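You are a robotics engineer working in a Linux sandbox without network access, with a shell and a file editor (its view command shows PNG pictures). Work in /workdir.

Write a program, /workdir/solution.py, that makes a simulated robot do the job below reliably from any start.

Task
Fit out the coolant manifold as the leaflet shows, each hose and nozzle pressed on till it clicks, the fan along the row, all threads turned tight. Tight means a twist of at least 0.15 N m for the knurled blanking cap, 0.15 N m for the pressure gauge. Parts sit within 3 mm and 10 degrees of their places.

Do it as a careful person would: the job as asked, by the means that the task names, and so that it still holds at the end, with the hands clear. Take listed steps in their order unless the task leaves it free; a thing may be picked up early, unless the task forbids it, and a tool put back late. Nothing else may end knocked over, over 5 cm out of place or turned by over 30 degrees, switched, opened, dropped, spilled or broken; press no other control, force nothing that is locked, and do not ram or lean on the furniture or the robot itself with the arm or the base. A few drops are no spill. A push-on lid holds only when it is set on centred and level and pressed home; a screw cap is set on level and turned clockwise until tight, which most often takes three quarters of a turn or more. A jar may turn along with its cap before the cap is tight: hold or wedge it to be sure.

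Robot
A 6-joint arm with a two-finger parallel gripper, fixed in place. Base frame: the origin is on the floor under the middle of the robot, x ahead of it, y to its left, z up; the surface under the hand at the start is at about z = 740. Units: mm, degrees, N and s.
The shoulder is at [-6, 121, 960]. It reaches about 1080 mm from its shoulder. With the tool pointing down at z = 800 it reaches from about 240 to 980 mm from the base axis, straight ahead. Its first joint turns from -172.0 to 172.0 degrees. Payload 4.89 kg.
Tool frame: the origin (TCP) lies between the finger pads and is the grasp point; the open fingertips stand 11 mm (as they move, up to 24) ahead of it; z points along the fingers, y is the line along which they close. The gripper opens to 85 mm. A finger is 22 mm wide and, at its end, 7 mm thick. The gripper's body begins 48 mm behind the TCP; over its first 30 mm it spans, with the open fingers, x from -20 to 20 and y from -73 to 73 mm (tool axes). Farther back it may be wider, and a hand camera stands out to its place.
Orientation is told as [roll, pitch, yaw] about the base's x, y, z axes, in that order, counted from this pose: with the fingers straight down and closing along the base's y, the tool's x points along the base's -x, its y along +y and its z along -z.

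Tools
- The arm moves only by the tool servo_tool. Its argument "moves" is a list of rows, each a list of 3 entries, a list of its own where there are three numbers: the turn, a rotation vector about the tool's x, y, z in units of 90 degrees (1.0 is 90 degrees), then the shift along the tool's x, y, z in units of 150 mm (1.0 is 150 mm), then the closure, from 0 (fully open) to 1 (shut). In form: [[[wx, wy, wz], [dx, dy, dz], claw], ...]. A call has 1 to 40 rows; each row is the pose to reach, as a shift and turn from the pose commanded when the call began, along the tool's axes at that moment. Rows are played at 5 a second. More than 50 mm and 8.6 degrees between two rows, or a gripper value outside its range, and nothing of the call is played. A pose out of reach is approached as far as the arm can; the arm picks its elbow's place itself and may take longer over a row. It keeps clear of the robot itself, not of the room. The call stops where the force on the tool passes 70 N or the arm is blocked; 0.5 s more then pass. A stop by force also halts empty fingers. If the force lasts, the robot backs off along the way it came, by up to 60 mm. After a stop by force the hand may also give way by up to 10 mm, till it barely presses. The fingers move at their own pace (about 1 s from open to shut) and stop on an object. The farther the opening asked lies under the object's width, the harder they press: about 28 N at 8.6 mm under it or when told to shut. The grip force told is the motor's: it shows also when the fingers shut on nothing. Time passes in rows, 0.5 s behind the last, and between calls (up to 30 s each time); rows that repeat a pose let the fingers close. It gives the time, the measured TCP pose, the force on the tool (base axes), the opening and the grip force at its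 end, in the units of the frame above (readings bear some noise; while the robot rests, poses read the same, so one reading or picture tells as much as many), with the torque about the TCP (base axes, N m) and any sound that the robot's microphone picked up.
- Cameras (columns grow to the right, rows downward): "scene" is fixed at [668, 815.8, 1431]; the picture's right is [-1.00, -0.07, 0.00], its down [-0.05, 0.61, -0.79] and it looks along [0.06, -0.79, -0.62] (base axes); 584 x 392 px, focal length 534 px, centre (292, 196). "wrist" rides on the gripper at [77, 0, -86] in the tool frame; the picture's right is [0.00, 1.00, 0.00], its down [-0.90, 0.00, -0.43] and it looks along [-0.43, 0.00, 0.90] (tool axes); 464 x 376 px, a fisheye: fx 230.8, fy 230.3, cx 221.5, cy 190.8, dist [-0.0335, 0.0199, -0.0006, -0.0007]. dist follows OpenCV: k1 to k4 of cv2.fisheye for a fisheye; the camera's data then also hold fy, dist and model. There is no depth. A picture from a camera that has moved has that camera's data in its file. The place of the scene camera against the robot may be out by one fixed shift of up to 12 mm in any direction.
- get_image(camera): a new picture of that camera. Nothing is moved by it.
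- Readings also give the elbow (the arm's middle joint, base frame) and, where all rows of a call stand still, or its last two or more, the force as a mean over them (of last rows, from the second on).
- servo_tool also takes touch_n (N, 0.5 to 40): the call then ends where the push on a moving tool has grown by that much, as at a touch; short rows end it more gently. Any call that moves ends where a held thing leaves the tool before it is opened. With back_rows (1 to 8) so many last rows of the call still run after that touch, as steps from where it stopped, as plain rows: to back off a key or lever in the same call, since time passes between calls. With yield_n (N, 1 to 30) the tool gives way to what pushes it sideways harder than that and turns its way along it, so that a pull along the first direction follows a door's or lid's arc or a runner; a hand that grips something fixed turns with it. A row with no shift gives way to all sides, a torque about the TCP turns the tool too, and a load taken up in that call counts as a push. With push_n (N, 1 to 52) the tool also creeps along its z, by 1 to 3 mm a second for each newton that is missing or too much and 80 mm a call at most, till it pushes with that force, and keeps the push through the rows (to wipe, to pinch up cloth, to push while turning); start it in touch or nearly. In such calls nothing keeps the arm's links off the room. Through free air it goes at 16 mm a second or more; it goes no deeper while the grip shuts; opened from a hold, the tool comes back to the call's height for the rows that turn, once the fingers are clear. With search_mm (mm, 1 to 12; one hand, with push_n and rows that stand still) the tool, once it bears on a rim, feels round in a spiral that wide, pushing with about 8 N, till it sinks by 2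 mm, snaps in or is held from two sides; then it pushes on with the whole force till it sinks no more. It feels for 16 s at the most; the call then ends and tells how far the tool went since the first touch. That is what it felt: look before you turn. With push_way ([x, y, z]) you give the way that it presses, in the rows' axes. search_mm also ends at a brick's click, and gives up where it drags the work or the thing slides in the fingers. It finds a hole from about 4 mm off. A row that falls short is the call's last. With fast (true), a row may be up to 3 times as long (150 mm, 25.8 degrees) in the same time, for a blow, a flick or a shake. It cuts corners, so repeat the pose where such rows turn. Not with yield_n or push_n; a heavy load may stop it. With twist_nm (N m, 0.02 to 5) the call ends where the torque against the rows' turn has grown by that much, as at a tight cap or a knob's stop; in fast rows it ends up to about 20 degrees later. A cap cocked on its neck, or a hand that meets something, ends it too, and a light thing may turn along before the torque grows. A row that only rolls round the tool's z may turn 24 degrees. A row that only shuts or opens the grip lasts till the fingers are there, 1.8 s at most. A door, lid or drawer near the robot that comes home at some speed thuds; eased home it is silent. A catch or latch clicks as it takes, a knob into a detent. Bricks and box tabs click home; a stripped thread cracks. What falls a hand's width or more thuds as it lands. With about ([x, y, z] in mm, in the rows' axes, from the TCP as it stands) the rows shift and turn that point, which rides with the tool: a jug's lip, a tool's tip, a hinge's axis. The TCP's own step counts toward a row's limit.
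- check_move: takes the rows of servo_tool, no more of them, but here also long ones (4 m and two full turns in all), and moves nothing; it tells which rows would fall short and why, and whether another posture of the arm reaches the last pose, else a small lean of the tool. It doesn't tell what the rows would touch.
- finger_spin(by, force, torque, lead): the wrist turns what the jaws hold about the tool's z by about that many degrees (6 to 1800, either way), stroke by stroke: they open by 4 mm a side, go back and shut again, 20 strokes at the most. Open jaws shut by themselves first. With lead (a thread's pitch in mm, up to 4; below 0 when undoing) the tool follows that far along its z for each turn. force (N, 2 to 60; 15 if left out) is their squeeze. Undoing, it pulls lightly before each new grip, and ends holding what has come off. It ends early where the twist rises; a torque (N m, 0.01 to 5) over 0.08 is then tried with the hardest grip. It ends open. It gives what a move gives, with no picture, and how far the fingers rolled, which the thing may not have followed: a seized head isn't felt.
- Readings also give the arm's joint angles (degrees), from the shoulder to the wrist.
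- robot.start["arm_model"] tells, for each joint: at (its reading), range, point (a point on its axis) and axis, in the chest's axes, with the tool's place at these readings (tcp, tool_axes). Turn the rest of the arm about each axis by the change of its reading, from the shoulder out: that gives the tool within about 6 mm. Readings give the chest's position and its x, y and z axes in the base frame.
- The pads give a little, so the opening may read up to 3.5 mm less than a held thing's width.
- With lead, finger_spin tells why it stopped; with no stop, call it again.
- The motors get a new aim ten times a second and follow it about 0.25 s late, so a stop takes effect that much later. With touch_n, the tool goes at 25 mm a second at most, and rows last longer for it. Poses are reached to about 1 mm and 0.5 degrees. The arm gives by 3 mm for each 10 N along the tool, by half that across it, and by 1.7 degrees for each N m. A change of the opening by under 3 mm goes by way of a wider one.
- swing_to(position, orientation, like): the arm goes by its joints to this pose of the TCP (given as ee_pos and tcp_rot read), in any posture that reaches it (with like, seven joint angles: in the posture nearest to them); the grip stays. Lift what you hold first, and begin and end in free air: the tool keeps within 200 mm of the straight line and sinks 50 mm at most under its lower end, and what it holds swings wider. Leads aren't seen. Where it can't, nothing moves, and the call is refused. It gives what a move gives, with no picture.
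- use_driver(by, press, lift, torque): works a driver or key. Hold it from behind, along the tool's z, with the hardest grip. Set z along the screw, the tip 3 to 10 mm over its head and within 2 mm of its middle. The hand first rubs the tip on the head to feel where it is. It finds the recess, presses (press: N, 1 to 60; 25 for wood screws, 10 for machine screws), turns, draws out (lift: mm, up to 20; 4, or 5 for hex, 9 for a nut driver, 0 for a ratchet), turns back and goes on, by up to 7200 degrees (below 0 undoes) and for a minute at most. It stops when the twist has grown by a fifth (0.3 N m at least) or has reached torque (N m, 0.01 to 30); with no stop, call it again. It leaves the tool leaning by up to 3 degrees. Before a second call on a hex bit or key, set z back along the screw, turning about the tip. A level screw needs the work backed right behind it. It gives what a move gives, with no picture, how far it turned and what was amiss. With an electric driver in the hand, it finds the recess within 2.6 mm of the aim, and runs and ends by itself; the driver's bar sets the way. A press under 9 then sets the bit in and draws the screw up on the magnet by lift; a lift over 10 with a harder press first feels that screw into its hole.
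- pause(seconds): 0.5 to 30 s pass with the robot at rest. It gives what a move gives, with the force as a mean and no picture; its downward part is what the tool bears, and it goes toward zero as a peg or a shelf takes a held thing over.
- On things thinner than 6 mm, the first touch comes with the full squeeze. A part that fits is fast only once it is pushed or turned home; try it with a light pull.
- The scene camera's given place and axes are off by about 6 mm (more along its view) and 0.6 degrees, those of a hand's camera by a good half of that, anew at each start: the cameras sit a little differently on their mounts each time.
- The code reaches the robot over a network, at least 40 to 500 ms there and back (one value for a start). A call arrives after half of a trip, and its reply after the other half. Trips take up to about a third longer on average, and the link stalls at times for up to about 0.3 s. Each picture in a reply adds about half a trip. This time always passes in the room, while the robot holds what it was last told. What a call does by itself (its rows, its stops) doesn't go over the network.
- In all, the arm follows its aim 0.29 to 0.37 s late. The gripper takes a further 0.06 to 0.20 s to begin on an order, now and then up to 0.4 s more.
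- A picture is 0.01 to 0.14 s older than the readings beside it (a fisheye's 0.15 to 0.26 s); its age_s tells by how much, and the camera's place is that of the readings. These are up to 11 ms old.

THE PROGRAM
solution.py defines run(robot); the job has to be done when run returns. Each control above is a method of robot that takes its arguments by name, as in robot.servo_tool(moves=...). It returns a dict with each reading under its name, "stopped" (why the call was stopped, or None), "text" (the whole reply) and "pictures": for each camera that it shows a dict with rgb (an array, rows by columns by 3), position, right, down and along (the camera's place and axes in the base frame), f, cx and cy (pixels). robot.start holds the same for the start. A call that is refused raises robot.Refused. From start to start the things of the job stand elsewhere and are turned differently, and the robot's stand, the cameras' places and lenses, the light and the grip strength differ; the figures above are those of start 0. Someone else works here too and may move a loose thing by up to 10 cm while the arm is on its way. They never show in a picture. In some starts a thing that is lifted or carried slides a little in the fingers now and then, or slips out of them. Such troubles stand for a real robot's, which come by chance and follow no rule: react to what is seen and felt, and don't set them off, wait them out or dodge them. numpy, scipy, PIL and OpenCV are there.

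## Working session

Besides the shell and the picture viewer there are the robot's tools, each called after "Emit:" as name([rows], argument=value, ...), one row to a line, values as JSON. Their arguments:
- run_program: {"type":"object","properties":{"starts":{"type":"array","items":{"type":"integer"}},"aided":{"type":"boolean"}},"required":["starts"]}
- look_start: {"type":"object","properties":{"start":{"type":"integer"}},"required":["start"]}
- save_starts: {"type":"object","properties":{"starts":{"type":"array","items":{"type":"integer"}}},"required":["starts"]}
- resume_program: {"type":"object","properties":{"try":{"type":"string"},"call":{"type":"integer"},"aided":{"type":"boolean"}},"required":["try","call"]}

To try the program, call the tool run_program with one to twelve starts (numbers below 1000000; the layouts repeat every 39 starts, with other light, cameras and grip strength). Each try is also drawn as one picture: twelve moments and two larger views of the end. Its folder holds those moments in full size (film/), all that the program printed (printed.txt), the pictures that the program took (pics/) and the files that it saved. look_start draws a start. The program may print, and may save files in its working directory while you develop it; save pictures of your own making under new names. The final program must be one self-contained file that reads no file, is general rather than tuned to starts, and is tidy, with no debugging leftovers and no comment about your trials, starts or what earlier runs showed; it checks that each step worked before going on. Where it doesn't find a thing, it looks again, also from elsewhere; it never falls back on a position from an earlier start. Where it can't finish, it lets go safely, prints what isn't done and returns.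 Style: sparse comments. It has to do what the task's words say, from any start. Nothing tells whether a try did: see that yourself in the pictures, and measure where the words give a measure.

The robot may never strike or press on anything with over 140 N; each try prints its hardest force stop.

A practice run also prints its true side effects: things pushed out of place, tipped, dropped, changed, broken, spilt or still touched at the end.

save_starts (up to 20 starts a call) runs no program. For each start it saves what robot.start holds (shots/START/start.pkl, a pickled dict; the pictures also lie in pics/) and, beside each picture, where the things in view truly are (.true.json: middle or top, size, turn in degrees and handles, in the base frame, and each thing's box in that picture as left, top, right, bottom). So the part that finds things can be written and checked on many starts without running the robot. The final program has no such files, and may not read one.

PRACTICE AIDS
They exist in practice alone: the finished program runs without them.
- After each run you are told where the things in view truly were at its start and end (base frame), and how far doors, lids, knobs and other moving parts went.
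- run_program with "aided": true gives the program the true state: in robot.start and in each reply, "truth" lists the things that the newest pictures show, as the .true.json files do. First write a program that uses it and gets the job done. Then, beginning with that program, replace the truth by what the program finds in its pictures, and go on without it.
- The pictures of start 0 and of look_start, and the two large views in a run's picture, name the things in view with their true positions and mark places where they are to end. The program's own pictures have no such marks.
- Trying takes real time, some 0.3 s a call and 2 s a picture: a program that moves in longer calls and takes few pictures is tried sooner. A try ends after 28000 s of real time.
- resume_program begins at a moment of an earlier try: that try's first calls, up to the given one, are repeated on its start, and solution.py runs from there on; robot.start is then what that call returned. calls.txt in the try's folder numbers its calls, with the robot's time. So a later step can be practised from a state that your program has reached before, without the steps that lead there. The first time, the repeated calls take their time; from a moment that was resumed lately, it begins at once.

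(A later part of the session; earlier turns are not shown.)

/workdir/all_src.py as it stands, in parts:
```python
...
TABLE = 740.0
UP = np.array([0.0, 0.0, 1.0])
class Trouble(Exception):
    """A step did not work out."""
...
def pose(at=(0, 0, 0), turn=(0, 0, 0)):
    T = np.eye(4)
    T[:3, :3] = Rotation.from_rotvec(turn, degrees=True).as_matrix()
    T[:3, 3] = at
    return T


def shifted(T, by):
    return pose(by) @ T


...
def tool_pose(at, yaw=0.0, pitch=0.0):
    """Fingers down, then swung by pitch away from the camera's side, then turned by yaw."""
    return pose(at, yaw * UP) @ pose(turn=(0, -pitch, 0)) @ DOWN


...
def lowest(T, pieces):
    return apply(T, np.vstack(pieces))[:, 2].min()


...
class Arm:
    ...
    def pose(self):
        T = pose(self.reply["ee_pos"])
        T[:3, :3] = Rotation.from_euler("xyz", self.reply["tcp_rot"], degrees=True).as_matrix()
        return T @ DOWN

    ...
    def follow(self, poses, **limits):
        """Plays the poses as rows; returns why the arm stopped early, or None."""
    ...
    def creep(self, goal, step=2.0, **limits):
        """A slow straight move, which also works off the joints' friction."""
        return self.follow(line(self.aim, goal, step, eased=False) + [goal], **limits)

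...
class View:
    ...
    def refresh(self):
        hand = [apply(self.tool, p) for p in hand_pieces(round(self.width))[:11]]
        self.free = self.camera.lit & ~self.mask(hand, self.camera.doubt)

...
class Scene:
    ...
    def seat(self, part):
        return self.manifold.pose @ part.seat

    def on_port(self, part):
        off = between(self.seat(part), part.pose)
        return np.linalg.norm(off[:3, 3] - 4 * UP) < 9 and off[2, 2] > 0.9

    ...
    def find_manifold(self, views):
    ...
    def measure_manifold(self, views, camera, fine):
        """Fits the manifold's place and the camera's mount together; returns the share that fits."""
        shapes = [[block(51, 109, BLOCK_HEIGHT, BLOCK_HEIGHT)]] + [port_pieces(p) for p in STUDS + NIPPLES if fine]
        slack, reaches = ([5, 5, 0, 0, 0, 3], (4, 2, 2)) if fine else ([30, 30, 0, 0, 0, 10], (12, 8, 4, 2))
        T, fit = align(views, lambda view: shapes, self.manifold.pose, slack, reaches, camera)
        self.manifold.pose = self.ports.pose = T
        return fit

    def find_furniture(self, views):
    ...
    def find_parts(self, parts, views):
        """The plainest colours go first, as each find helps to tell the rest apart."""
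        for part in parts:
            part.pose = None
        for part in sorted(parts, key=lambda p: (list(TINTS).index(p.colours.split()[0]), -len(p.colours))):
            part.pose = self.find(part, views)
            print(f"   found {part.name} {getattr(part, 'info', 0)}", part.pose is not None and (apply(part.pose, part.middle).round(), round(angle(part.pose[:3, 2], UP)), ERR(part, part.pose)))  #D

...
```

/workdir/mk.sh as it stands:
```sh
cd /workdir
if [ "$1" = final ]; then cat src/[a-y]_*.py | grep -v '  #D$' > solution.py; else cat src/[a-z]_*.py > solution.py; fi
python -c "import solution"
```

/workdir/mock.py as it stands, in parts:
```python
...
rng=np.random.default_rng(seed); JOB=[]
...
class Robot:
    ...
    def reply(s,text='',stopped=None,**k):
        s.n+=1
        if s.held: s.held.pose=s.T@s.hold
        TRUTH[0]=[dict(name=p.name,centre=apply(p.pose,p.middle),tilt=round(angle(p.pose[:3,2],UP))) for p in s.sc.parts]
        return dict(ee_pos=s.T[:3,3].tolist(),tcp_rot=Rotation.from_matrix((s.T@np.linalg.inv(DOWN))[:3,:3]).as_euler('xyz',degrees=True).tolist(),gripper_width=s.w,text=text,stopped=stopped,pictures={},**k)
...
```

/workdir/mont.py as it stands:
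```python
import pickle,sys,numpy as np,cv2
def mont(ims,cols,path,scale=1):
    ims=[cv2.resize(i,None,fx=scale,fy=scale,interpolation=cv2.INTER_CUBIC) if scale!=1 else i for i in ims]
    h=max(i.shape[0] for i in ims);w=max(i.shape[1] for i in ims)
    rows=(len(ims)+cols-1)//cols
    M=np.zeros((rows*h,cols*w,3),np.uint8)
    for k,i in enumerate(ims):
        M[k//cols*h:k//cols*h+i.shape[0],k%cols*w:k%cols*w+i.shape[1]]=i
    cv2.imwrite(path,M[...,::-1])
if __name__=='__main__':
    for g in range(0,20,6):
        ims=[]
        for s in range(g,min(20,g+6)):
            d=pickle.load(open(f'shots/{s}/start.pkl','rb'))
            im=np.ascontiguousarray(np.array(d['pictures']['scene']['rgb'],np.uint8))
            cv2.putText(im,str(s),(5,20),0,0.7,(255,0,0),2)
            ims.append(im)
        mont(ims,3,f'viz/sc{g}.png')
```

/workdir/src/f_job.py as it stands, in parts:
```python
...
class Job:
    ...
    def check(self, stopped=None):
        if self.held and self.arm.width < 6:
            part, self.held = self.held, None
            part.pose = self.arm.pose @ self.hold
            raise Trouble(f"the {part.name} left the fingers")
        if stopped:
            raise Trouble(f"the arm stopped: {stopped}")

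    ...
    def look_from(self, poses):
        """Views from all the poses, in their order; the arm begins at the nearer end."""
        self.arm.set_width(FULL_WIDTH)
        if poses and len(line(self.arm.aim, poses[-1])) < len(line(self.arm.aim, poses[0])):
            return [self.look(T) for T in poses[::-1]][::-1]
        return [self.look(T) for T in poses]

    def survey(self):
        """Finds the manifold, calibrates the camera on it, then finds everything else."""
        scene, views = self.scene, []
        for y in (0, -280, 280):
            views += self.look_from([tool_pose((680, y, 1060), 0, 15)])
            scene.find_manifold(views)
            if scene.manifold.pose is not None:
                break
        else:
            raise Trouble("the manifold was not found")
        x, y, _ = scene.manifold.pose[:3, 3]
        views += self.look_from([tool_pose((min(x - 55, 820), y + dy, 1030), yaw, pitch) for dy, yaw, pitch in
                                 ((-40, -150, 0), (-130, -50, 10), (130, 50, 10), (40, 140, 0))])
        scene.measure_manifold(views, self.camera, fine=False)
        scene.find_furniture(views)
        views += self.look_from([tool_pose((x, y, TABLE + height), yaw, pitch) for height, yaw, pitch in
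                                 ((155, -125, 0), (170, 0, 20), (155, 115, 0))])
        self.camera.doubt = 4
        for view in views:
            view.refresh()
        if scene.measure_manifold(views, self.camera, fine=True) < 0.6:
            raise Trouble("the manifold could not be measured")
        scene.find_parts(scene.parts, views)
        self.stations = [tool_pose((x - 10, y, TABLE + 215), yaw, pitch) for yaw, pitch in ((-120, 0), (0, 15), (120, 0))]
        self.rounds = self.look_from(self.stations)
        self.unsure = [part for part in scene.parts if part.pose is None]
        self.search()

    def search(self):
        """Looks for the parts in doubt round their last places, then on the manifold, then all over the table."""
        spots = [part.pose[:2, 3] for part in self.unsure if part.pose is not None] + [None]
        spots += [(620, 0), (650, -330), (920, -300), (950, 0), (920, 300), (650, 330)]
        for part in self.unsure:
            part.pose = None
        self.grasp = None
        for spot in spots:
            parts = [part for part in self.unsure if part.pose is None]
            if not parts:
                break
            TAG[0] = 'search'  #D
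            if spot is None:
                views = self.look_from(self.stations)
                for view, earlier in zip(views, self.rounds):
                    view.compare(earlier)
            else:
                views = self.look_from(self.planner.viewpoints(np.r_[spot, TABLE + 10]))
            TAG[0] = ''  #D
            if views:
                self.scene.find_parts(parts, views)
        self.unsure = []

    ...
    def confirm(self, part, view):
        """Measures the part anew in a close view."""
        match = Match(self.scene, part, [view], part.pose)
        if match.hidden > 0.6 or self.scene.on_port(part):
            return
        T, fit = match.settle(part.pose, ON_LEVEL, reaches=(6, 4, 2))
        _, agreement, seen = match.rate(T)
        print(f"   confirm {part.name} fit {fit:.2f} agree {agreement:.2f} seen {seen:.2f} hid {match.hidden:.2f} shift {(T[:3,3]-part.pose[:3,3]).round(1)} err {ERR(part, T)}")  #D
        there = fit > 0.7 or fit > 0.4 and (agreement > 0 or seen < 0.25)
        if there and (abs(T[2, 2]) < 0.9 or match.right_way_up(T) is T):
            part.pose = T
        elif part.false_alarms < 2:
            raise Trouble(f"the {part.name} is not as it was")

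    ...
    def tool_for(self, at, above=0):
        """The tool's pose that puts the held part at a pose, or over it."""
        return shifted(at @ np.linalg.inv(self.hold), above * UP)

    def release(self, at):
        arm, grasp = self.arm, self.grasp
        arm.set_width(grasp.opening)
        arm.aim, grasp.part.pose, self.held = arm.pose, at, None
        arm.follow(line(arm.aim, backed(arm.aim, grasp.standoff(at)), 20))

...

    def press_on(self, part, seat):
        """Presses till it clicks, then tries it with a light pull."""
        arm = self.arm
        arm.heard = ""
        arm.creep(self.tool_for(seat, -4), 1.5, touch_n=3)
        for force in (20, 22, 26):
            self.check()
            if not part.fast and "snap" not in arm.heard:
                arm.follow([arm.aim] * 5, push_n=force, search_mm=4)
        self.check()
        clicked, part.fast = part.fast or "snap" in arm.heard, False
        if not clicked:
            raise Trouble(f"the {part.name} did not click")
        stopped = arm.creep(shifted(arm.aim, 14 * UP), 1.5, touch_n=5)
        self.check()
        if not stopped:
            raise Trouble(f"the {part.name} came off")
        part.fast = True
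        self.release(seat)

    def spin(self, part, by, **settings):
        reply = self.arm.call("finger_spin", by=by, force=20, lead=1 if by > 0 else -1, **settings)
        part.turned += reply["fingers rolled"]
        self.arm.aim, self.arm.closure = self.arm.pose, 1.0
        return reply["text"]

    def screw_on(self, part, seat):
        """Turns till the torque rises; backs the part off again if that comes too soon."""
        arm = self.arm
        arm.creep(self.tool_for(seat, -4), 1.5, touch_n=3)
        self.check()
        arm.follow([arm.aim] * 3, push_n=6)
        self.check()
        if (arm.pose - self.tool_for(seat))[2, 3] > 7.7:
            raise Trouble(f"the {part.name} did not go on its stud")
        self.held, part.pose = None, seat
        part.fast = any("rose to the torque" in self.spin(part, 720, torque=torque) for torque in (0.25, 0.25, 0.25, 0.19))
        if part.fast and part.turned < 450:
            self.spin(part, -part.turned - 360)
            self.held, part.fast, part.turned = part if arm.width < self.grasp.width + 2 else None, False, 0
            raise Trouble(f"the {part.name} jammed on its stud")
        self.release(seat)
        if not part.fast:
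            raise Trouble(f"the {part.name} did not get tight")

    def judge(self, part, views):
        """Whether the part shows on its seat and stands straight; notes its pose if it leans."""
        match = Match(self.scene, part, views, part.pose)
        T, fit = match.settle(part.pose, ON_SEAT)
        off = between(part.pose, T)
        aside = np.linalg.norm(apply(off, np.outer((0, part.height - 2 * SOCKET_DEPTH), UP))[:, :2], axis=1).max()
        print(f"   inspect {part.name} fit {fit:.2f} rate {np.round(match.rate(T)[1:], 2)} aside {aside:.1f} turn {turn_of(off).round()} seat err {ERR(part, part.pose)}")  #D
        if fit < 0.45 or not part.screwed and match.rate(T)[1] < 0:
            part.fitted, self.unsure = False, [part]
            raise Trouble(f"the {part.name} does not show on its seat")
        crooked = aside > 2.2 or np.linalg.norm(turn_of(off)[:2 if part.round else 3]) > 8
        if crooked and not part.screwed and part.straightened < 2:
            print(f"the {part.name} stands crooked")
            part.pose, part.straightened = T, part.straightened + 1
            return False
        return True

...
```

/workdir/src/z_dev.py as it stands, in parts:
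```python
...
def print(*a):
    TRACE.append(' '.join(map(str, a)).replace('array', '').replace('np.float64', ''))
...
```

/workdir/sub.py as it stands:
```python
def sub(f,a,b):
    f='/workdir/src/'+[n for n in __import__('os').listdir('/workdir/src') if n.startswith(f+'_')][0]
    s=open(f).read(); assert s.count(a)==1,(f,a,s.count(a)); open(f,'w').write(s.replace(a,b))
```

```bash
cd /workdir && cat mock.py; cat sub.py
```

```text
exec(open("/workdir/off.py").read())
import json
seed=int(sys.argv[1]); PF=float(sys.argv[2]); QUIET[0]=len(sys.argv)<4
rng=np.random.default_rng(seed); JOB=[]
BASE=np.log([95,130,125.])
def rgb(c,dl=0):
    l,a,b={'red':(-.3,1.2,-.2),'purple':(-.2,.6,.6),'blue':(-.4,-.4,.7),'green':(-.5,-.6,-.5),'yellow':(0,.4,-1.2),'black':(-1.5,.15,0),'brass':(0,.3,-.45),'grey':(-.3,.18,.02),'white':(.45,.2,0),'any':(.45,.2,0)}[c]
    v=np.array([a,0,b]); return tuple(np.clip(np.exp(BASE+v-v.mean()+l+dl)-4,0,255).tolist())
class Robot:
    class Refused(Exception): pass
    def __init__(s):
        st=pickle.load(open('shots/0/start.pkl','rb')); s.pic=st['pictures']['wrist']; s.T=tool_of(st); s.cam=Camera(s.pic,s.T)
        s.w=85.; s.held=None; s.n=0; sc=s.sc=Scene(); sc.manifold.pose=sc.ports.pose=pose((790,10,TABLE))
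        sc.holder.pose=pose((800,270,TABLE),(0,0,20)); sc.leaflet.pose=pose((1060,-30,TABLE),(0,0,-5))
        for p in sc.parts: s.scatter(p,(780,0),230,0.05)
        s.start=s.reply(); s.start['pictures']=s.get_image('wrist')['pictures']
    def scatter(s,p,c,r,pl):
        while True:
            t=rng.choice([0,p.lying_tilt,180 if p.height<35 else 0],p=[1-pl,pl*.7,pl*.3])
            for lev in (TABLE+BLOCK_HEIGHT,TABLE):
                at=np.r_[np.add(c[:2],rng.uniform(-r,r,2)),lev]
                if lev>TABLE and (r>100 or not s.sc.bears(at)): continue
                T=pose(at,rng.uniform(0,360)*UP)@p.rest(t,rng.uniform(0,360) if p.round else 0); pts=s.sc.points(p)
                if np.linalg.norm(at[:2]-s.T[:2,3])<50 and s.T[2,3]<800: continue
                if gap(faces_of(p.placed(T)),pts[pts[:,2]>lev+.5])>1.5 and (lev>TABLE or s.sc.bears(at)): p.pose=T; p.fast=False; p.turned=0; return
            r+=1
    def reply(s,text='',stopped=None,**k):
        s.n+=1
        if s.held: s.held.pose=s.T@s.hold
        TRUTH[0]=[dict(name=p.name,centre=apply(p.pose,p.middle),tilt=round(angle(p.pose[:3,2],UP))) for p in s.sc.parts]
        return dict(ee_pos=s.T[:3,3].tolist(),tcp_rot=Rotation.from_matrix((s.T@np.linalg.inv(DOWN))[:3,:3]).as_euler('xyz',degrees=True).tolist(),gripper_width=s.w,text=text,stopped=stopped,pictures={},**k)
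    def get_image(s,camera):
        P=s.T@s.cam.stated; pic=dict(s.pic,position=P[:3,3],right=P[:3,0],down=P[:3,1],along=P[:3,2],rgb=np.full((376,464,3),100))
        v=View(s.cam,pic,s.T,s.w); im=np.full((752,928,3),np.exp(BASE)-4,np.float32); items=[]
        for t in s.sc.things():
            for i,q in enumerate(t.placed()):
                c='brass' if t.name=='ports' else t.colours.split()[0]; d=np.linalg.norm(q.mean(0)-P[:3,3]); big=np.ptp(q,axis=0).max()>100
                if big:
                    items.append((2000-q[:,2].max(),q,rgb(c,-.35))); items.append((1999-q[:,2].max(),q[q[:,2]>q[:,2].max()-1] if c!='any' else q,rgb(c))); continue
                if 'gauge' in t.name and i==0: c='brass'
                items.append((d,q,rgb(c,-.12*(i%2) if t.name!='ports' else -.4)))
            if 'gauge' in t.name and angle(t.pose[:3,2],P[:3,3]-apply(t.pose,29*UP))<88: items.append((d-1,apply(t.pose,t.dial),rgb('white')))
            if 'cap' in t.name and angle(-t.pose[:3,2],P[:3,3]-t.pose[:3,3])<88: items.append((d-1,apply(t.pose,rings([(6,0)])),rgb('brass',-.7)))
        for d,q,c in sorted(items,key=lambda i:-i[0]):
            if ((q-P[:3,3])@P[:3,2]).min()>5: cv2.fillPoly(im,[np.round((next(v.polygons([q]))*2+.5)*8).astype(np.int32)],c,shift=3)
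        pic['rgb']=cv2.GaussianBlur(cv2.resize(im,(464,376),interpolation=cv2.INTER_AREA),(0,0),.6)+rng.normal(0,1,(376,464,3))
        return dict(s.reply(),pictures={'wrist':pic})
    def port(s,p):
        for q in s.sc.parts:
            if (q is p or 'cap' in q.name and 'cap' in p.name) and apart(s.sc.seat(q),p.pose)<4: return s.sc.seat(q)
    def shut(s):
        for p in s.sc.parts:
            l=apply(between(s.T,p.pose),p.skin); m=(abs(l[:,0])<11)&(l[:,2]<fingertip(24))&(l[:,2]>-15)&(abs(l[:,1])<s.w/2+1)
            if m.sum()>5: s.held=p; s.hold=shifted(between(s.T,p.pose),(0,-(l[m,1].max()+l[m,1].min())/2,0)); s.w=np.ptp(l[m,1]); return
        s.w=0
    def servo_tool(s,moves,touch_n=None,push_n=None,search_mm=None):
        json.dumps(moves); assert 0<len(moves)<=40; T0=s.T; prev=s.T
        if push_n and s.held and s.port(s.held) is not None:
            if search_mm and rng.random()>PF:
                s.T=shifted(s.T,s.port(s.held)[:3,3]-s.held.pose[:3,3]); s.held.fast=True; return s.reply('heard: snap')
            return s.reply()
        for w,d,c in moves:
            T=T0@pose(np.multiply(d,150),np.multiply(w,90)); st=between(prev,T); prev=T
            assert np.linalg.norm(st[:3,3])<=50 and np.linalg.norm(turn_of(st))<=8.6
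            if c<.99: s.held=None; s.w=85*(1-c)
            elif not s.held and s.w>0: s.shut()
            p=s.held
            if p:
                dz=T[2,3]-s.T[2,3]; P=T@s.hold; seat=s.port(p)
                if p.fast and dz>.5: return s.reply(stopped='touch')
                floor=seat[2,3]+(0 if p.fast else 5-p.turned/212) if seat is not None else TABLE
                if dz<0 and lowest(P,p.pieces)<floor-.3: s.T=shifted(T,(floor-lowest(P,p.pieces))*UP); return s.reply(stopped='touch')
                if len(moves)>16 and not touch_n:
                    if rng.random()<PF/25: s.T=T; s.held=None; s.w=0; s.scatter(p,P[:3,3],40,.7); print('  (dropped)',apply(p.pose,p.middle).round(),round(angle(p.pose[:3,2],UP))); return s.reply(stopped='left the tool')
                    if rng.random()<PF/25: s.hold=pose((0,0,14))@pose(rng.normal(0,2,3)*(1,0,1),(0,rng.normal(0,4),0))@pose((0,0,-14))@s.hold; print('  (slid)')
            s.T=T
            if p: p.pose=T@s.hold
            if clearance(T,round(s.w),s.sc.points(p))<-1: print('  COLLISION',T[:3,3].round(),round(clearance(T,round(s.w),s.sc.points(p)),1)) if Posture(T).possible else print('  IMPOSSIBLE')
        if not s.held and len(moves)>12 and s.w>80 and rng.random()<PF/8:
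            p=min(s.sc.parts,key=lambda p:apart(p.pose,s.T)+1e3*p.fast)
            if not p.fast: s.scatter(p,p.pose[:3,3],70,0); print('  (moved)',p.name)
        return s.reply()
    def finger_spin(s,by,force,lead,torque=None):
        json.dumps([by,lead]); 
        if not s.held: s.shut()
        p=s.held
        if by<0: p.turned=0; p.fast=False; return s.reply(**{'fingers rolled':by})
        jam=p.turned==0 and rng.random()<PF/3; n=100 if jam else min(by,1060-p.turned); p.turned+=n; p.fast=True
        p.pose=shifted(s.port(p),(5-p.turned/212)*UP); s.held=None; s.w+=13
        return s.reply('rose to the torque' if n<by else '',**{'fingers rolled':n})
r=Robot(); t=time.time()
_p=print
def print(*a):
    if not str(a[0]).startswith('=='): _p(*a,end=' / ' if QUIET[0] else '\n')
run(r); print('TRUE LEFT',[p.name for p in r.sc.parts if not p.fast],r.n,round(time.time()-t)); _print()
def sub(f,a,b):
    f='/workdir/src/'+[n for n in __import__('os').listdir('/workdir/src') if n.startswith(f+'_')][0]
    s=open(f).read(); assert s.count(a)==1,(f,a,s.count(a)); open(f,'w').write(s.replace(a,b))
```

```bash
cd /workdir && cat > ed.py <<'EOF'
from sub import sub
s=open('src/f_job.py').read()
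a=s.index('    def press_on('); b=s.index('    def spin(')
sub('f', s[a:b], '''    def press_on(self, part, seat):
        """Presses straight till it clicks, feels round if it does not, then tries it with a light pull."""
        arm = self.arm
        arm.heard, part.fast = "snap" if part.fast else "", False
        for depth, force in ((9, 14), (13, 20)):
            arm.creep(self.tool_for(seat, -depth), 1, touch_n=force)
            self.check()
            if "snap" in arm.heard:
                break
        else:
            arm.follow([arm.aim] * 5, push_n=24, search_mm=4)
        arm.creep(self.tool_for(seat, self.height_over(seat)), 1)
        self.check()
        if "snap" not in arm.heard:
            raise Trouble(f"the {part.name} did not click")
        holds = arm.creep(shifted(arm.aim, 7 * UP), 0.4, touch_n=3)
        self.check()
        if not holds or "pop" in arm.heard:
            raise Trouble(f"the {part.name} came off")
        part.fast = True
        self.release(seat)

''')
sub('f', '''    def release(self, at):''', '''    def height_over(self, seat):
        return (self.arm.pose - self.tool_for(seat))[2, 3]

    def release(self, at):''')
sub('f', 'if (arm.pose - self.tool_for(seat))[2, 3] > 7.7:', 'if self.height_over(seat) > 7.7:')
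sub('f', '''        elif part.false_alarms < 2:''', '''        elif (there or agreement < 0.6) and part.false_alarms < 2:''')
sub('f', '[:2 if part.round else 3]) > 8', '[:2 if part.round else 3]) > 6.5')
s=open('src/f_job.py').read()
a=s.index('    def survey('); b=s.index('    def search(')
sub('f', s[a:b], '''    def calibrate(self, views):
        """Adds views from all round the manifold and fits the camera's mount on it; tells whether that worked."""
        scene = self.scene
        x, y, _ = scene.manifold.pose[:3, 3]
        far = (-40, -150, 0), (-130, -50, 10), (130, 50, 10), (40, 140, 0)
        views += self.look_from([tool_pose((min(x - 55, 820), y + dy, 1030), *turn) for dy, *turn in far])
        scene.measure_manifold(views, self.camera, fine=False)
        scene.find_furniture(views)
        near = (155, -125, 0), (170, 0, 20), (155, 115, 0)
        views += self.look_from([tool_pose((x, y, TABLE + height), *turn) for height, *turn in near])
        self.camera.doubt = 4
        for view in views:
            view.refresh()
        return scene.measure_manifold(views, self.camera, fine=True) > 0.6

    def survey(self):
        """Finds the manifold, then everything else."""
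        scene, views = self.scene, []
        for y in (0, -280, 280, -140, 140):
            views += self.look_from([tool_pose((680, y, 1060), 0, 15)])
            scene.find_manifold(views)
            if scene.manifold.pose is not None and self.calibrate(views):
                break
            self.camera.mount = self.camera.stated
        else:
            raise Trouble("the manifold was not found")
        scene.find_parts(scene.parts, views)
        spot = shifted(scene.manifold.pose, (-10, 0, 215))[:3, 3]
        self.stations = [tool_pose(spot, *turn) for turn in ((-120, 0), (0, 15), (120, 0))]
        self.rounds = self.look_from(self.stations)
        self.unsure = [part for part in scene.parts if part.pose is None]
        self.search()

''')
EOF
python ed.py && python - <<'EOF'
s=open('/workdir/mock.py').read()
s=s.replace("""                if dz<0 and lowest(P,p.pieces)<floor-.3:""","""                if dz<0 and seat is not None and not p.screwed and not p.fast and (touch_n or 0)>10 and lowest(P,p.pieces)<floor and rng.random()>PF: p.fast=True; s.T=shifted(T,seat[:3,3]-P[:3,3]); return s.reply('heard: snap',stopped='touch')
                if dz<0 and lowest(P,p.pieces)<floor-.3:""")
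open('/workdir/mock.py','w').write(s)
EOF
sh mk.sh; export OMP_NUM_THREADS=1; (timeout 550 python mock.py 1 0.3 > /tmp/m1.txt 2>&1 &  timeout 550 python mock.py 2 0.5 > /tmp/m2.txt 2>&1; wait); tail -c 1500 /tmp/m1.txt; echo; tail -c 2500 /tmp/m2.txt
```

```text
(no output)
```

```bash
cd /workdir && cat off.py; ls -la /tmp/m1.txt /tmp/m2.txt; nproc; uptime
```

```text
import pickle, sys, time, glob
SRC = [f for f in sorted(glob.glob('/workdir/src/[a-y]_*.py'))]
exec(compile(''.join(open(f).read() for f in SRC), 'all_src.py', 'exec'))
open('/workdir/all_src.py','w').write(''.join(open(f).read() for f in SRC))
from mont import mont
def tool_of(e):
    T = pose(e['ee_pos']); T[:3,:3] = Rotation.from_euler('xyz', e['tcp_rot'], degrees=True).as_matrix(); return T @ DOWN
def load(folder):
    L = pickle.load(open(folder + '/log.pkl', 'rb'))
    for e in L: e['pic']['rgb'] = cv2.imdecode(e['pic']['rgb'], 1)
    cam = Camera(L[0]['pic'], tool_of(L[0]))
    V = [View(cam, e['pic'], tool_of(e), e['gripper_width']) for e in L]
    return L, cam, V
def draw(v, shapes, k=2, col=(255,0,0), im=None):
    if im is None: im = cv2.resize(v.rgb.astype(np.uint8), None, fx=k, fy=k, interpolation=cv2.INTER_CUBIC)
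    for pieces in shapes:
        p, n = v.outline(pieces)
        for q in v.project(p):
            cv2.circle(im, tuple(np.round((q + .5) * k - .5).astype(int).tolist()), 0, col, -1)
    return im
NAMES = {'pressure gauge':0,'five-link hose':3,'three-link hose':4,'four-link hose':5,'two-link hose':6,'fan nozzle':7,'wide nozzle':8,'bell nozzle':9,'fine nozzle':10}
TAG=['']; TRUTH=[[]]
def ERR(part, T):
    m = apply(T, part.middle)
    c = [t for t in TRUTH[0] or [] if t['name'] == part.name or ('cap' in part.name and 'cap' in t['name'])]
    t = min(c, key=lambda t: np.linalg.norm(m - t['centre'])) if c else None
    return t and ((m - t['centre']).round(1), t['tilt'])
_print = print
QUIET=[True]
def print(*a, **k):
    if QUIET[0] and str(a[0] if a else '').startswith('   '): return
    _print(' '.join(map(str, a)).replace('array', '').replace('np.float64', '').replace('np.float32', ''), **k)
def calibrated(folder):
    L, cam, V = load(folder)
    sc = Scene(); sc.find_manifold(V[1:2]); calibrated.score = 0
    sc.measure_manifold(V[1:6], cam, False)
    cam.doubt = 4
    for v in V: v.refresh()
    sc.measure_manifold(V[1:9], cam, True)
    return L, cam, V, sc.manifold.pose
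def all_truth(L):
    out = []
    for e in L:
        for t in e['truth'] or []:
            if not any(o['name']==t['name'] and np.linalg.norm(np.subtract(o['centre'],t['centre']))<5 for o in out): out.append(t)
    return out
def replay(folder):
    L, cam, V = load(folder)
    cam.mount = L[-1]['mount']; cam.doubt = 4
    for v in V: v.refresh()
    return L, cam, V
def scene_at(e):
    sc = Scene()
    for t in [sc.manifold, sc.holder, sc.leaflet] + sc.parts:
        t.pose = e['poses'].get(t.name)
    sc.ports.pose = sc.manifold.pose; TRUTH[0] = e['truth']
    for p in sc.parts: p.fitted = p.pose is not None and np.linalg.norm(p.pose[:3,3]-sc.seat(p)[:3,3])<1
    return sc
def crop(v, at, size=80, k=3, shapes=()):
    im = draw(v, shapes, k); c = (v.project(np.array(at, float)) + .5) * k
    return cv2.getRectSubPix(im, (size*k, size*k), tuple(np.clip(c,0,2000).tolist()))
-rw-r--r-- 1 agent agent 0 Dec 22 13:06 /tmp/m1.txt
-rw-r--r-- 1 agent agent 0 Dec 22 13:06 /tmp/m2.txt
2
 13:15:46 up 55 min,  0 users,  load average: 1.97, 2.02, 1.19
```

```bash
cd /workdir && export OMP_NUM_THREADS=1; timeout 150 python -u -X faulthandler -c "
import faulthandler,sys; faulthandler.dump_traceback_later(140)
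sys.argv=['mock.py','1','0.3','v']; exec(open('mock.py').read())" 2>&1 | cut -c1-170 | tail -70
```

```text
   found five-link hose (3702, 0.99, 1.0, 1.02, 10) (([820.,  37., 820.]), 0, (([-0. ,  0. , -0.2]), 0))
the five-link hose came off
the arm stopped: touch
  (moved) wide nozzle
   found five-link hose (3725, 0.99, 1.0, 1.03, 10) (([820.,  37., 820.]), 0, (([-0. ,  0. , -0.2]), 0))
no longer in its place: wide nozzle
   found wide nozzle (948, 0.98, 1.0, 1.0, 32) (([743., 179., 756.]), 0, (([-0.,  0.,  0.]), 0))
the five-link hose did not click
the arm stopped: touch
   found five-link hose (3705, 0.99, 1.0, 1.01, 10) (([820.,  37., 820.]), 0, (([-0. , -0. , -0.3]), 0))
the five-link hose came off
the arm stopped: touch
   found five-link hose (3718, 0.99, 1.0, 1.0, 10) (([820.,  37., 820.]), 0, (([ 0. ,  0. , -0.2]), 0))
the five-link hose did not click
the arm stopped: touch
   found five-link hose (3716, 0.99, 1.0, 1.0, 10) (([820.,  37., 820.]), 0, (([-0. ,  0. , -0.2]), 0))
the five-link hose came off
the arm stopped: touch
  (moved) wide nozzle
  (moved) bell nozzle
   found five-link hose (3712, 0.99, 0.99, 1.0, 10) (([820.,  37., 820.]), 0, (([-0. ,  0. , -0.2]), 0))
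no longer in its place: wide nozzle, bell nozzle
   found bell nozzle (1547, 0.99, 1.0, 1.0, 28) (([867., 183., 756.]), 0, (([-0.2,  0. ,  0. ]), 0))
   found wide nozzle (914, 0.98, 1.0, 1.0, 26) (([702., 128., 756.]), 0, (([ 0.1, -0. ,  0. ]), 0))
   confirm three-link hose fit 1.00 agree 0.99 seen 0.98 hid 0.00 shift [-0.4  0.   0. ] err (([-0.2, -0.1,  0. ]), 0)
   confirm three-link hose fit 1.00 agree 0.99 seen 0.98 hid 0.00 shift [-0.  -0.1  0. ] err (([-0.2, -0.3,  0. ]), 0)
   extent three-link hose 200.9 294.1 fit 1.00 err (([-0.2, -0.3, -0. ]), 0)
  (dropped) [796.  68. 778.] 90
the three-link hose left the fingers
   found three-link hose (2413, 0.99, 0.93, 0.98, 5) (([796.,  68., 778.]), 90, (([0. , 0.1, 0. ]), 90))
restage five-link hose tilt 0 slant 0 to 0
the arm stopped: touch
the arm stopped: touch
   found five-link hose (3716, 0.99, 1.0, 1.0, 10) (([820.,  37., 820.]), 0, (([ 0. ,  0. , -0.2]), 0))
restage five-link hose tilt 0 slant 0 to 0
the arm stopped: touch
the arm stopped: touch
   found five-link hose (3704, 0.99, 1.0, 1.01, 10) (([820.,  37., 820.]), 0, (([-0. , -0. , -0.3]), 0))
restage five-link hose tilt 0 slant 0 to 0
the arm stopped: touch
the arm stopped: touch
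   found five-link hose (3709, 0.99, 1.0, 1.0, 10) (([820.,  37., 820.]), 0, (([-0. , -0. , -0.2]), 0))
restage five-link hose tilt 0 slant 0 to 0
  (moved) three-link hose
the arm stopped: touch
the arm stopped: touch
   found five-link hose (3713, 0.99, 1.0, 1.01, 10) (([820.,  37., 820.]), 0, (([ 0. , -0. , -0.2]), 0))
restage five-link hose tilt 0 slant 0 to 0
the arm stopped: touch
the arm stopped: touch
   found five-link hose (3721, 0.99, 0.99, 1.0, 10) (([820.,  37., 820.]), 0, (([ 0. , -0. , -0.2]), 0))
Timeout (0:02:20)!
Thread 0x00007fefecea9780 (most recent call first):
  File "all_src.py", line 301 in gap
  File "all_src.py", line 905 in clearance
  File "all_src.py", line 946 in room
  File "all_src.py", line 961 in merit
  File "all_src.py", line 1042 in restaging
  File "all_src.py", line 1270 in restage
  File "all_src.py", line 1348 in advance
  File "all_src.py", line 1398 in persist
  File "all_src.py", line 1413 in work
  File "all_src.py", line 1438 in run
  File "<string>", line 96 in <module>
  File "<string>", line 3 in <module>
restage five-link hose tilt 0 slant 0 to 0
the arm stopped: touch
the arm stopped: touch
   found five-link hose (3701, 0.99, 0.99, 1.01, 10) (([820.,  37., 820.]), 0, (([-0. , -0. , -0.2]), 0))
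```

```bash
cd /workdir && grep -h -o 'heard: [^|]*' runs/01*/trace.txt | sort | uniq -c; cat > ed.py <<'EOF'
from sub import sub
sub('a', 'from copy import copy\n', 'import re\nfrom copy import copy\n')
sub('b', 'self.aim, self.closure, self.heard = self.pose, 0.0, ""', 'self.aim, self.closure, self.clicked = self.pose, 0.0, False')
sub('b', '''        self.heard += " ".join(t for t in self.reply["text"].splitlines() if t.startswith("heard"))
''', '''        for sound in re.findall("snap|pop", " ".join(re.findall("heard.*", self.reply["text"]))):
            self.clicked = sound == "snap"
''')
sub('f', '''        arm.heard, part.fast = "snap" if part.fast else "", False
''', '')
sub('f', '''            if "snap" in arm.heard:
                break''', '''            if arm.clicked:
                break''')
sub('f', '''        if "snap" not in arm.heard:
            raise Trouble(f"the {part.name} did not click")
        holds = arm.creep(shifted(arm.aim, 7 * UP), 0.4, touch_n=3)
        self.check()
        if not holds or "pop" in arm.heard:
            raise Trouble(f"the {part.name} came off")
        part.fast = True
        self.release(seat)
''', '''        if not arm.clicked:
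            raise Trouble(f"the {part.name} did not click")
        if not arm.creep(shifted(arm.aim, 7 * UP), 0.4, touch_n=3):
            arm.clicked = False
        self.check()
        if not arm.clicked:
            raise Trouble(f"the {part.name} came off")
        self.release(seat)
''')
sub('f', '''        arm.aim, grasp.part.pose, self.held = arm.pose, at, None
''', '''        arm.aim, self.held = arm.pose, None
        grasp.part.pose, grasp.part.clicked = at, arm.clicked
''')
sub('f', '''        self.grasp, self.unsure = grasp, [part]
''', '''        self.grasp, self.unsure = grasp, [part]
        arm.clicked = part.clicked and self.scene.on_port(part)
''')
sub('f', '''        part.fast = any("rose to the torque" in self.spin(part, 720, torque=torque) for torque in (0.25, 0.25, 0.25, 0.19))
        if part.fast and part.turned < 450:
            self.spin(part, -part.turned - 360)
            self.held, part.fast, part.turned = part if arm.width < self.grasp.width + 2 else None, False, 0
            raise Trouble(f"the {part.name} jammed on its stud")
        self.release(seat)
        if not part.fast:
''', '''        tight = any("rose to the torque" in self.spin(part, 720, torque=limit) for limit in (0.25, 0.25, 0.25, 0.19))
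        if tight and part.turned < 450:
            self.spin(part, -part.turned - 360)
            self.held, part.turned = part if arm.width < self.grasp.width + 2 else None, 0
            raise Trouble(f"the {part.name} jammed on its stud")
        self.release(seat)
        if not tight:
''')
sub('f', '''            part.fast, part.turned = False, 0
''', '''            part.turned = 0
''')
sub('a', 'self.fitted = self.fast = False', 'self.fitted = self.clicked = False')
EOF
python ed.py; grep -n 'fast\|heard' src/*.py; sed -i 's/if p.fast and dz>.5/if p.fast and touch_n and T[2,3]-T0[2,3]>1.5/' mock.py; sh mk.sh;  export OMP_NUM_THREADS=1; (timeout 400 python -u mock.py 1 0.3 > /tmp/m1.txt 2>&1 &  timeout 400 python -u mock.py 2 0.5 > /tmp/m2.txt 2>&1; wait); tail -c 1500 /tmp/m1.txt; echo; tail -c 2500 /tmp/m2.txt
```

```text
     93 heard: snap 
src/b_arm.py:44:        for sound in re.findall("snap|pop", " ".join(re.findall("heard.*", self.reply["text"]))):
  (moved) left blanking cap / restage pressure gauge tilt 0 slant 15 to 0 /   (slid) /   (slid) / restage five-link hose tilt 0 slant 15 to 0 /   (moved) pressure gauge / no longer in its place: pressure gauge / no longer in its place: right blanking cap /   (dropped) [837. -44. 788.] 0 / the two-link hose left the fingers / restage two-link hose tilt 0 slant 0 to 0 /   (moved) wide nozzle /   (dropped) [698. -96. 748.] 106 / the fan nozzle left the fingers / restage fan nozzle tilt 106 slant -55 to 0 /   (moved) fan nozzle / no longer in its place: fan nozzle /   (dropped) [639. -72. 760.] 0 / the fan nozzle left the fingers /   (dropped) [628. -37. 760.] 0 / the fan nozzle left the fingers / no longer in its place: wide nozzle /   (moved) fine nozzle / no longer in its place: fine nozzle / The manifold is fitted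 out. / TRUE LEFT [] 475 100 / 

restage wide nozzle tilt 100 slant 105 to 100 /   (slid) /   (moved) wide nozzle /   (dropped) [631.  45. 760.] 90 / the pressure gauge left the fingers / restage pressure gauge tilt 90 slant -55 to 0 / no clear way for the arm / restage pressure gauge tilt 90 slant -55 to 0 /   (moved) pressure gauge /   (slid) / the left blanking cap slid in the fingers /   (slid) /   (slid) /   (slid) /   (slid) / the left blanking cap slid in the fingers /   (dropped) [759. 115. 774.] 0 / the left blanking cap left the fingers /   (moved) left blanking cap / no longer in its place: right blanking cap /   (moved) two-link hose / no longer in its place: two-link hose /   (moved) five-link hose / no longer in its place: five-link hose /   (moved) five-link hose /   (moved) five-link hose / no longer in its place: five-link hose / the three-link hose did not click /   (moved) fine nozzle / no longer in its place: fine nozzle /   (slid) /   (moved) fine nozzle / no longer in its place: fine nozzle /   (dropped) [856. -37. 762.] 0 / the fine nozzle left the fingers / restage fine nozzle tilt 0 slant 15 to 0 /   (moved) fine nozzle / The manifold is fitted out. / TRUE LEFT [] 511 101 / 
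```

Emit:
run_program(starts=[51,53,55,57], aided=true)

```text
start 51: the simulator could not run this start; take another

start 53: the simulator could not run this start; take another

start 55: the simulator could not run this start; take another

start 57: the simulator could not run this start; take another
```

```bash
cd /workdir; df -h . /tmp | cat; free -m; ls runs | tail -5; ps aux --sort=-%cpu | head -5 | cut -c1-150; python -c "import solution; print('ok')"
```

```text
Filesystem      Size  Used Avail Use% Mounted on
/dev/vda        252G  2.0G   80G   3% /
/dev/vda        252G  2.0G   80G   3% /
               total        used        free      shared  buff/cache   available
Mem:            3984         311        3618          13         276        3673
Swap:              0           0           0
016_start29
016_start3
016_start36
017_start29
018_start29
USER       PID %CPU %MEM    VSZ   RSS TTY      STAT START   TIME COMMAND
root         1  0.3  0.3  65672 13424 ?        S<Ll 12:19   0:12 /process_api --firecracker-init --addr 0.0.0.0:2024 --max-ws-buffer-size 32768 --bloc
root      1091  0.2  0.0      0     0 ?        I    12:25   0:08 [kdamond.0]
root       794  0.0  0.0   5540  1108 ?        Sl   12:20   0:00 line_io_tools/binary_backend --uid 1000 --gid 1000 --startup-timeout 60 --env {"AWS_C
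ok
```

Emit:
run_program(starts=[12], aided=true)

```text
start 12: the program ran to its end; ended at 2697 s after 1040 calls; force stops 0; side effects: none; picture: runs/020_start12/film.png
truly, at the start (base frame, mm): three-link hose middle [859.0, 106.0, 770.0], turned -34.0 degrees; wide nozzle middle [700.0, 37.0, 755.0], turned -158.0 degrees; five-link hose middle [876.0, 214.0, 798.0], turned -128.0 degrees; fan nozzle middle [781.0, -369.0, 760.0], turned -117.0 degrees; two-link hose middle [611.0, 121.0, 762.0], turned 54.0 degrees; fine nozzle middle [919.0, 62.0, 762.0], turned 162.0 degrees; four-link hose middle [746.0, 330.0, 778.0], turned 77.0 degrees; bell nozzle middle [594.0, -249.0, 756.0], turned 78.0 degrees; knurled blanking cap middle [808.0, -208.0, 747.0], turned 150.0 degrees; knurled blanking cap middle [902.0, -63.0, 747.0], turned 140.0 degrees; pressure gauge middle [710.0, 110.0, 754.0], turned 159.0 degrees
truly, at the end (base frame, mm): three-link hose middle [820.0, 91.0, 804.0], turned 38.0 degrees; wide nozzle middle [820.0, 91.0, 839.0], turned -115.0 degrees; five-link hose middle [820.0, 37.0, 820.0], turned -99.0 degrees; fan nozzle middle [820.0, 37.0, 874.0], turned -90.0 degrees; two-link hose middle [820.0, -17.0, 796.0], turned 56.0 degrees; fine nozzle middle [820.0, -17.0, 828.0], turned -155.0 degrees; four-link hose middle [820.0, -71.0, 812.0], turned 127.0 degrees; bell nozzle middle [820.0, -72.0, 856.0], turned 119.0 degrees; knurled blanking cap middle [758.0, -65.0, 782.0], turned -21.0 degrees; knurled blanking cap middle [601.0, -80.0, 752.0], turned 83.0 degrees; pressure gauge middle [758.0, 10.0, 789.0], turned -111.0 degrees
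the left blanking cap left the fingers / restage left blanking cap tilt 90 slant 90 to 90 / restage left blanking cap tilt 90 slant 45 to 0 / the left blanking cap left the fingers / restage left blanking cap tilt 90 slant -90 to 90 / restage left blanking cap tilt 90 slant -90 to 90 / restage left blanking cap tilt 90 slant 90 to 90 / restage left blanking cap tilt 90 slant 90 to 90 / restage left blanking cap tilt 90 slant 90 to 90 / restage left blanking cap tilt 90 slant 90 to 90 / restage left blanking cap tilt 90 slant 90 to 90 / restage left blanking cap tilt 90 slant 90 to 90 / the right blanking cap left the fingers / restage right blanking cap tilt 180 slant 135 to 90 / restage right blanking cap tilt 90 slant -45 to 0 / the wide nozzle slid in the fingers / restage left blanking cap tilt 90 slant 90 to 90 / restage left blanking cap tilt 90 slant -90 to 90 / restage left blank
real 1257 cpu 113 pics 287
```

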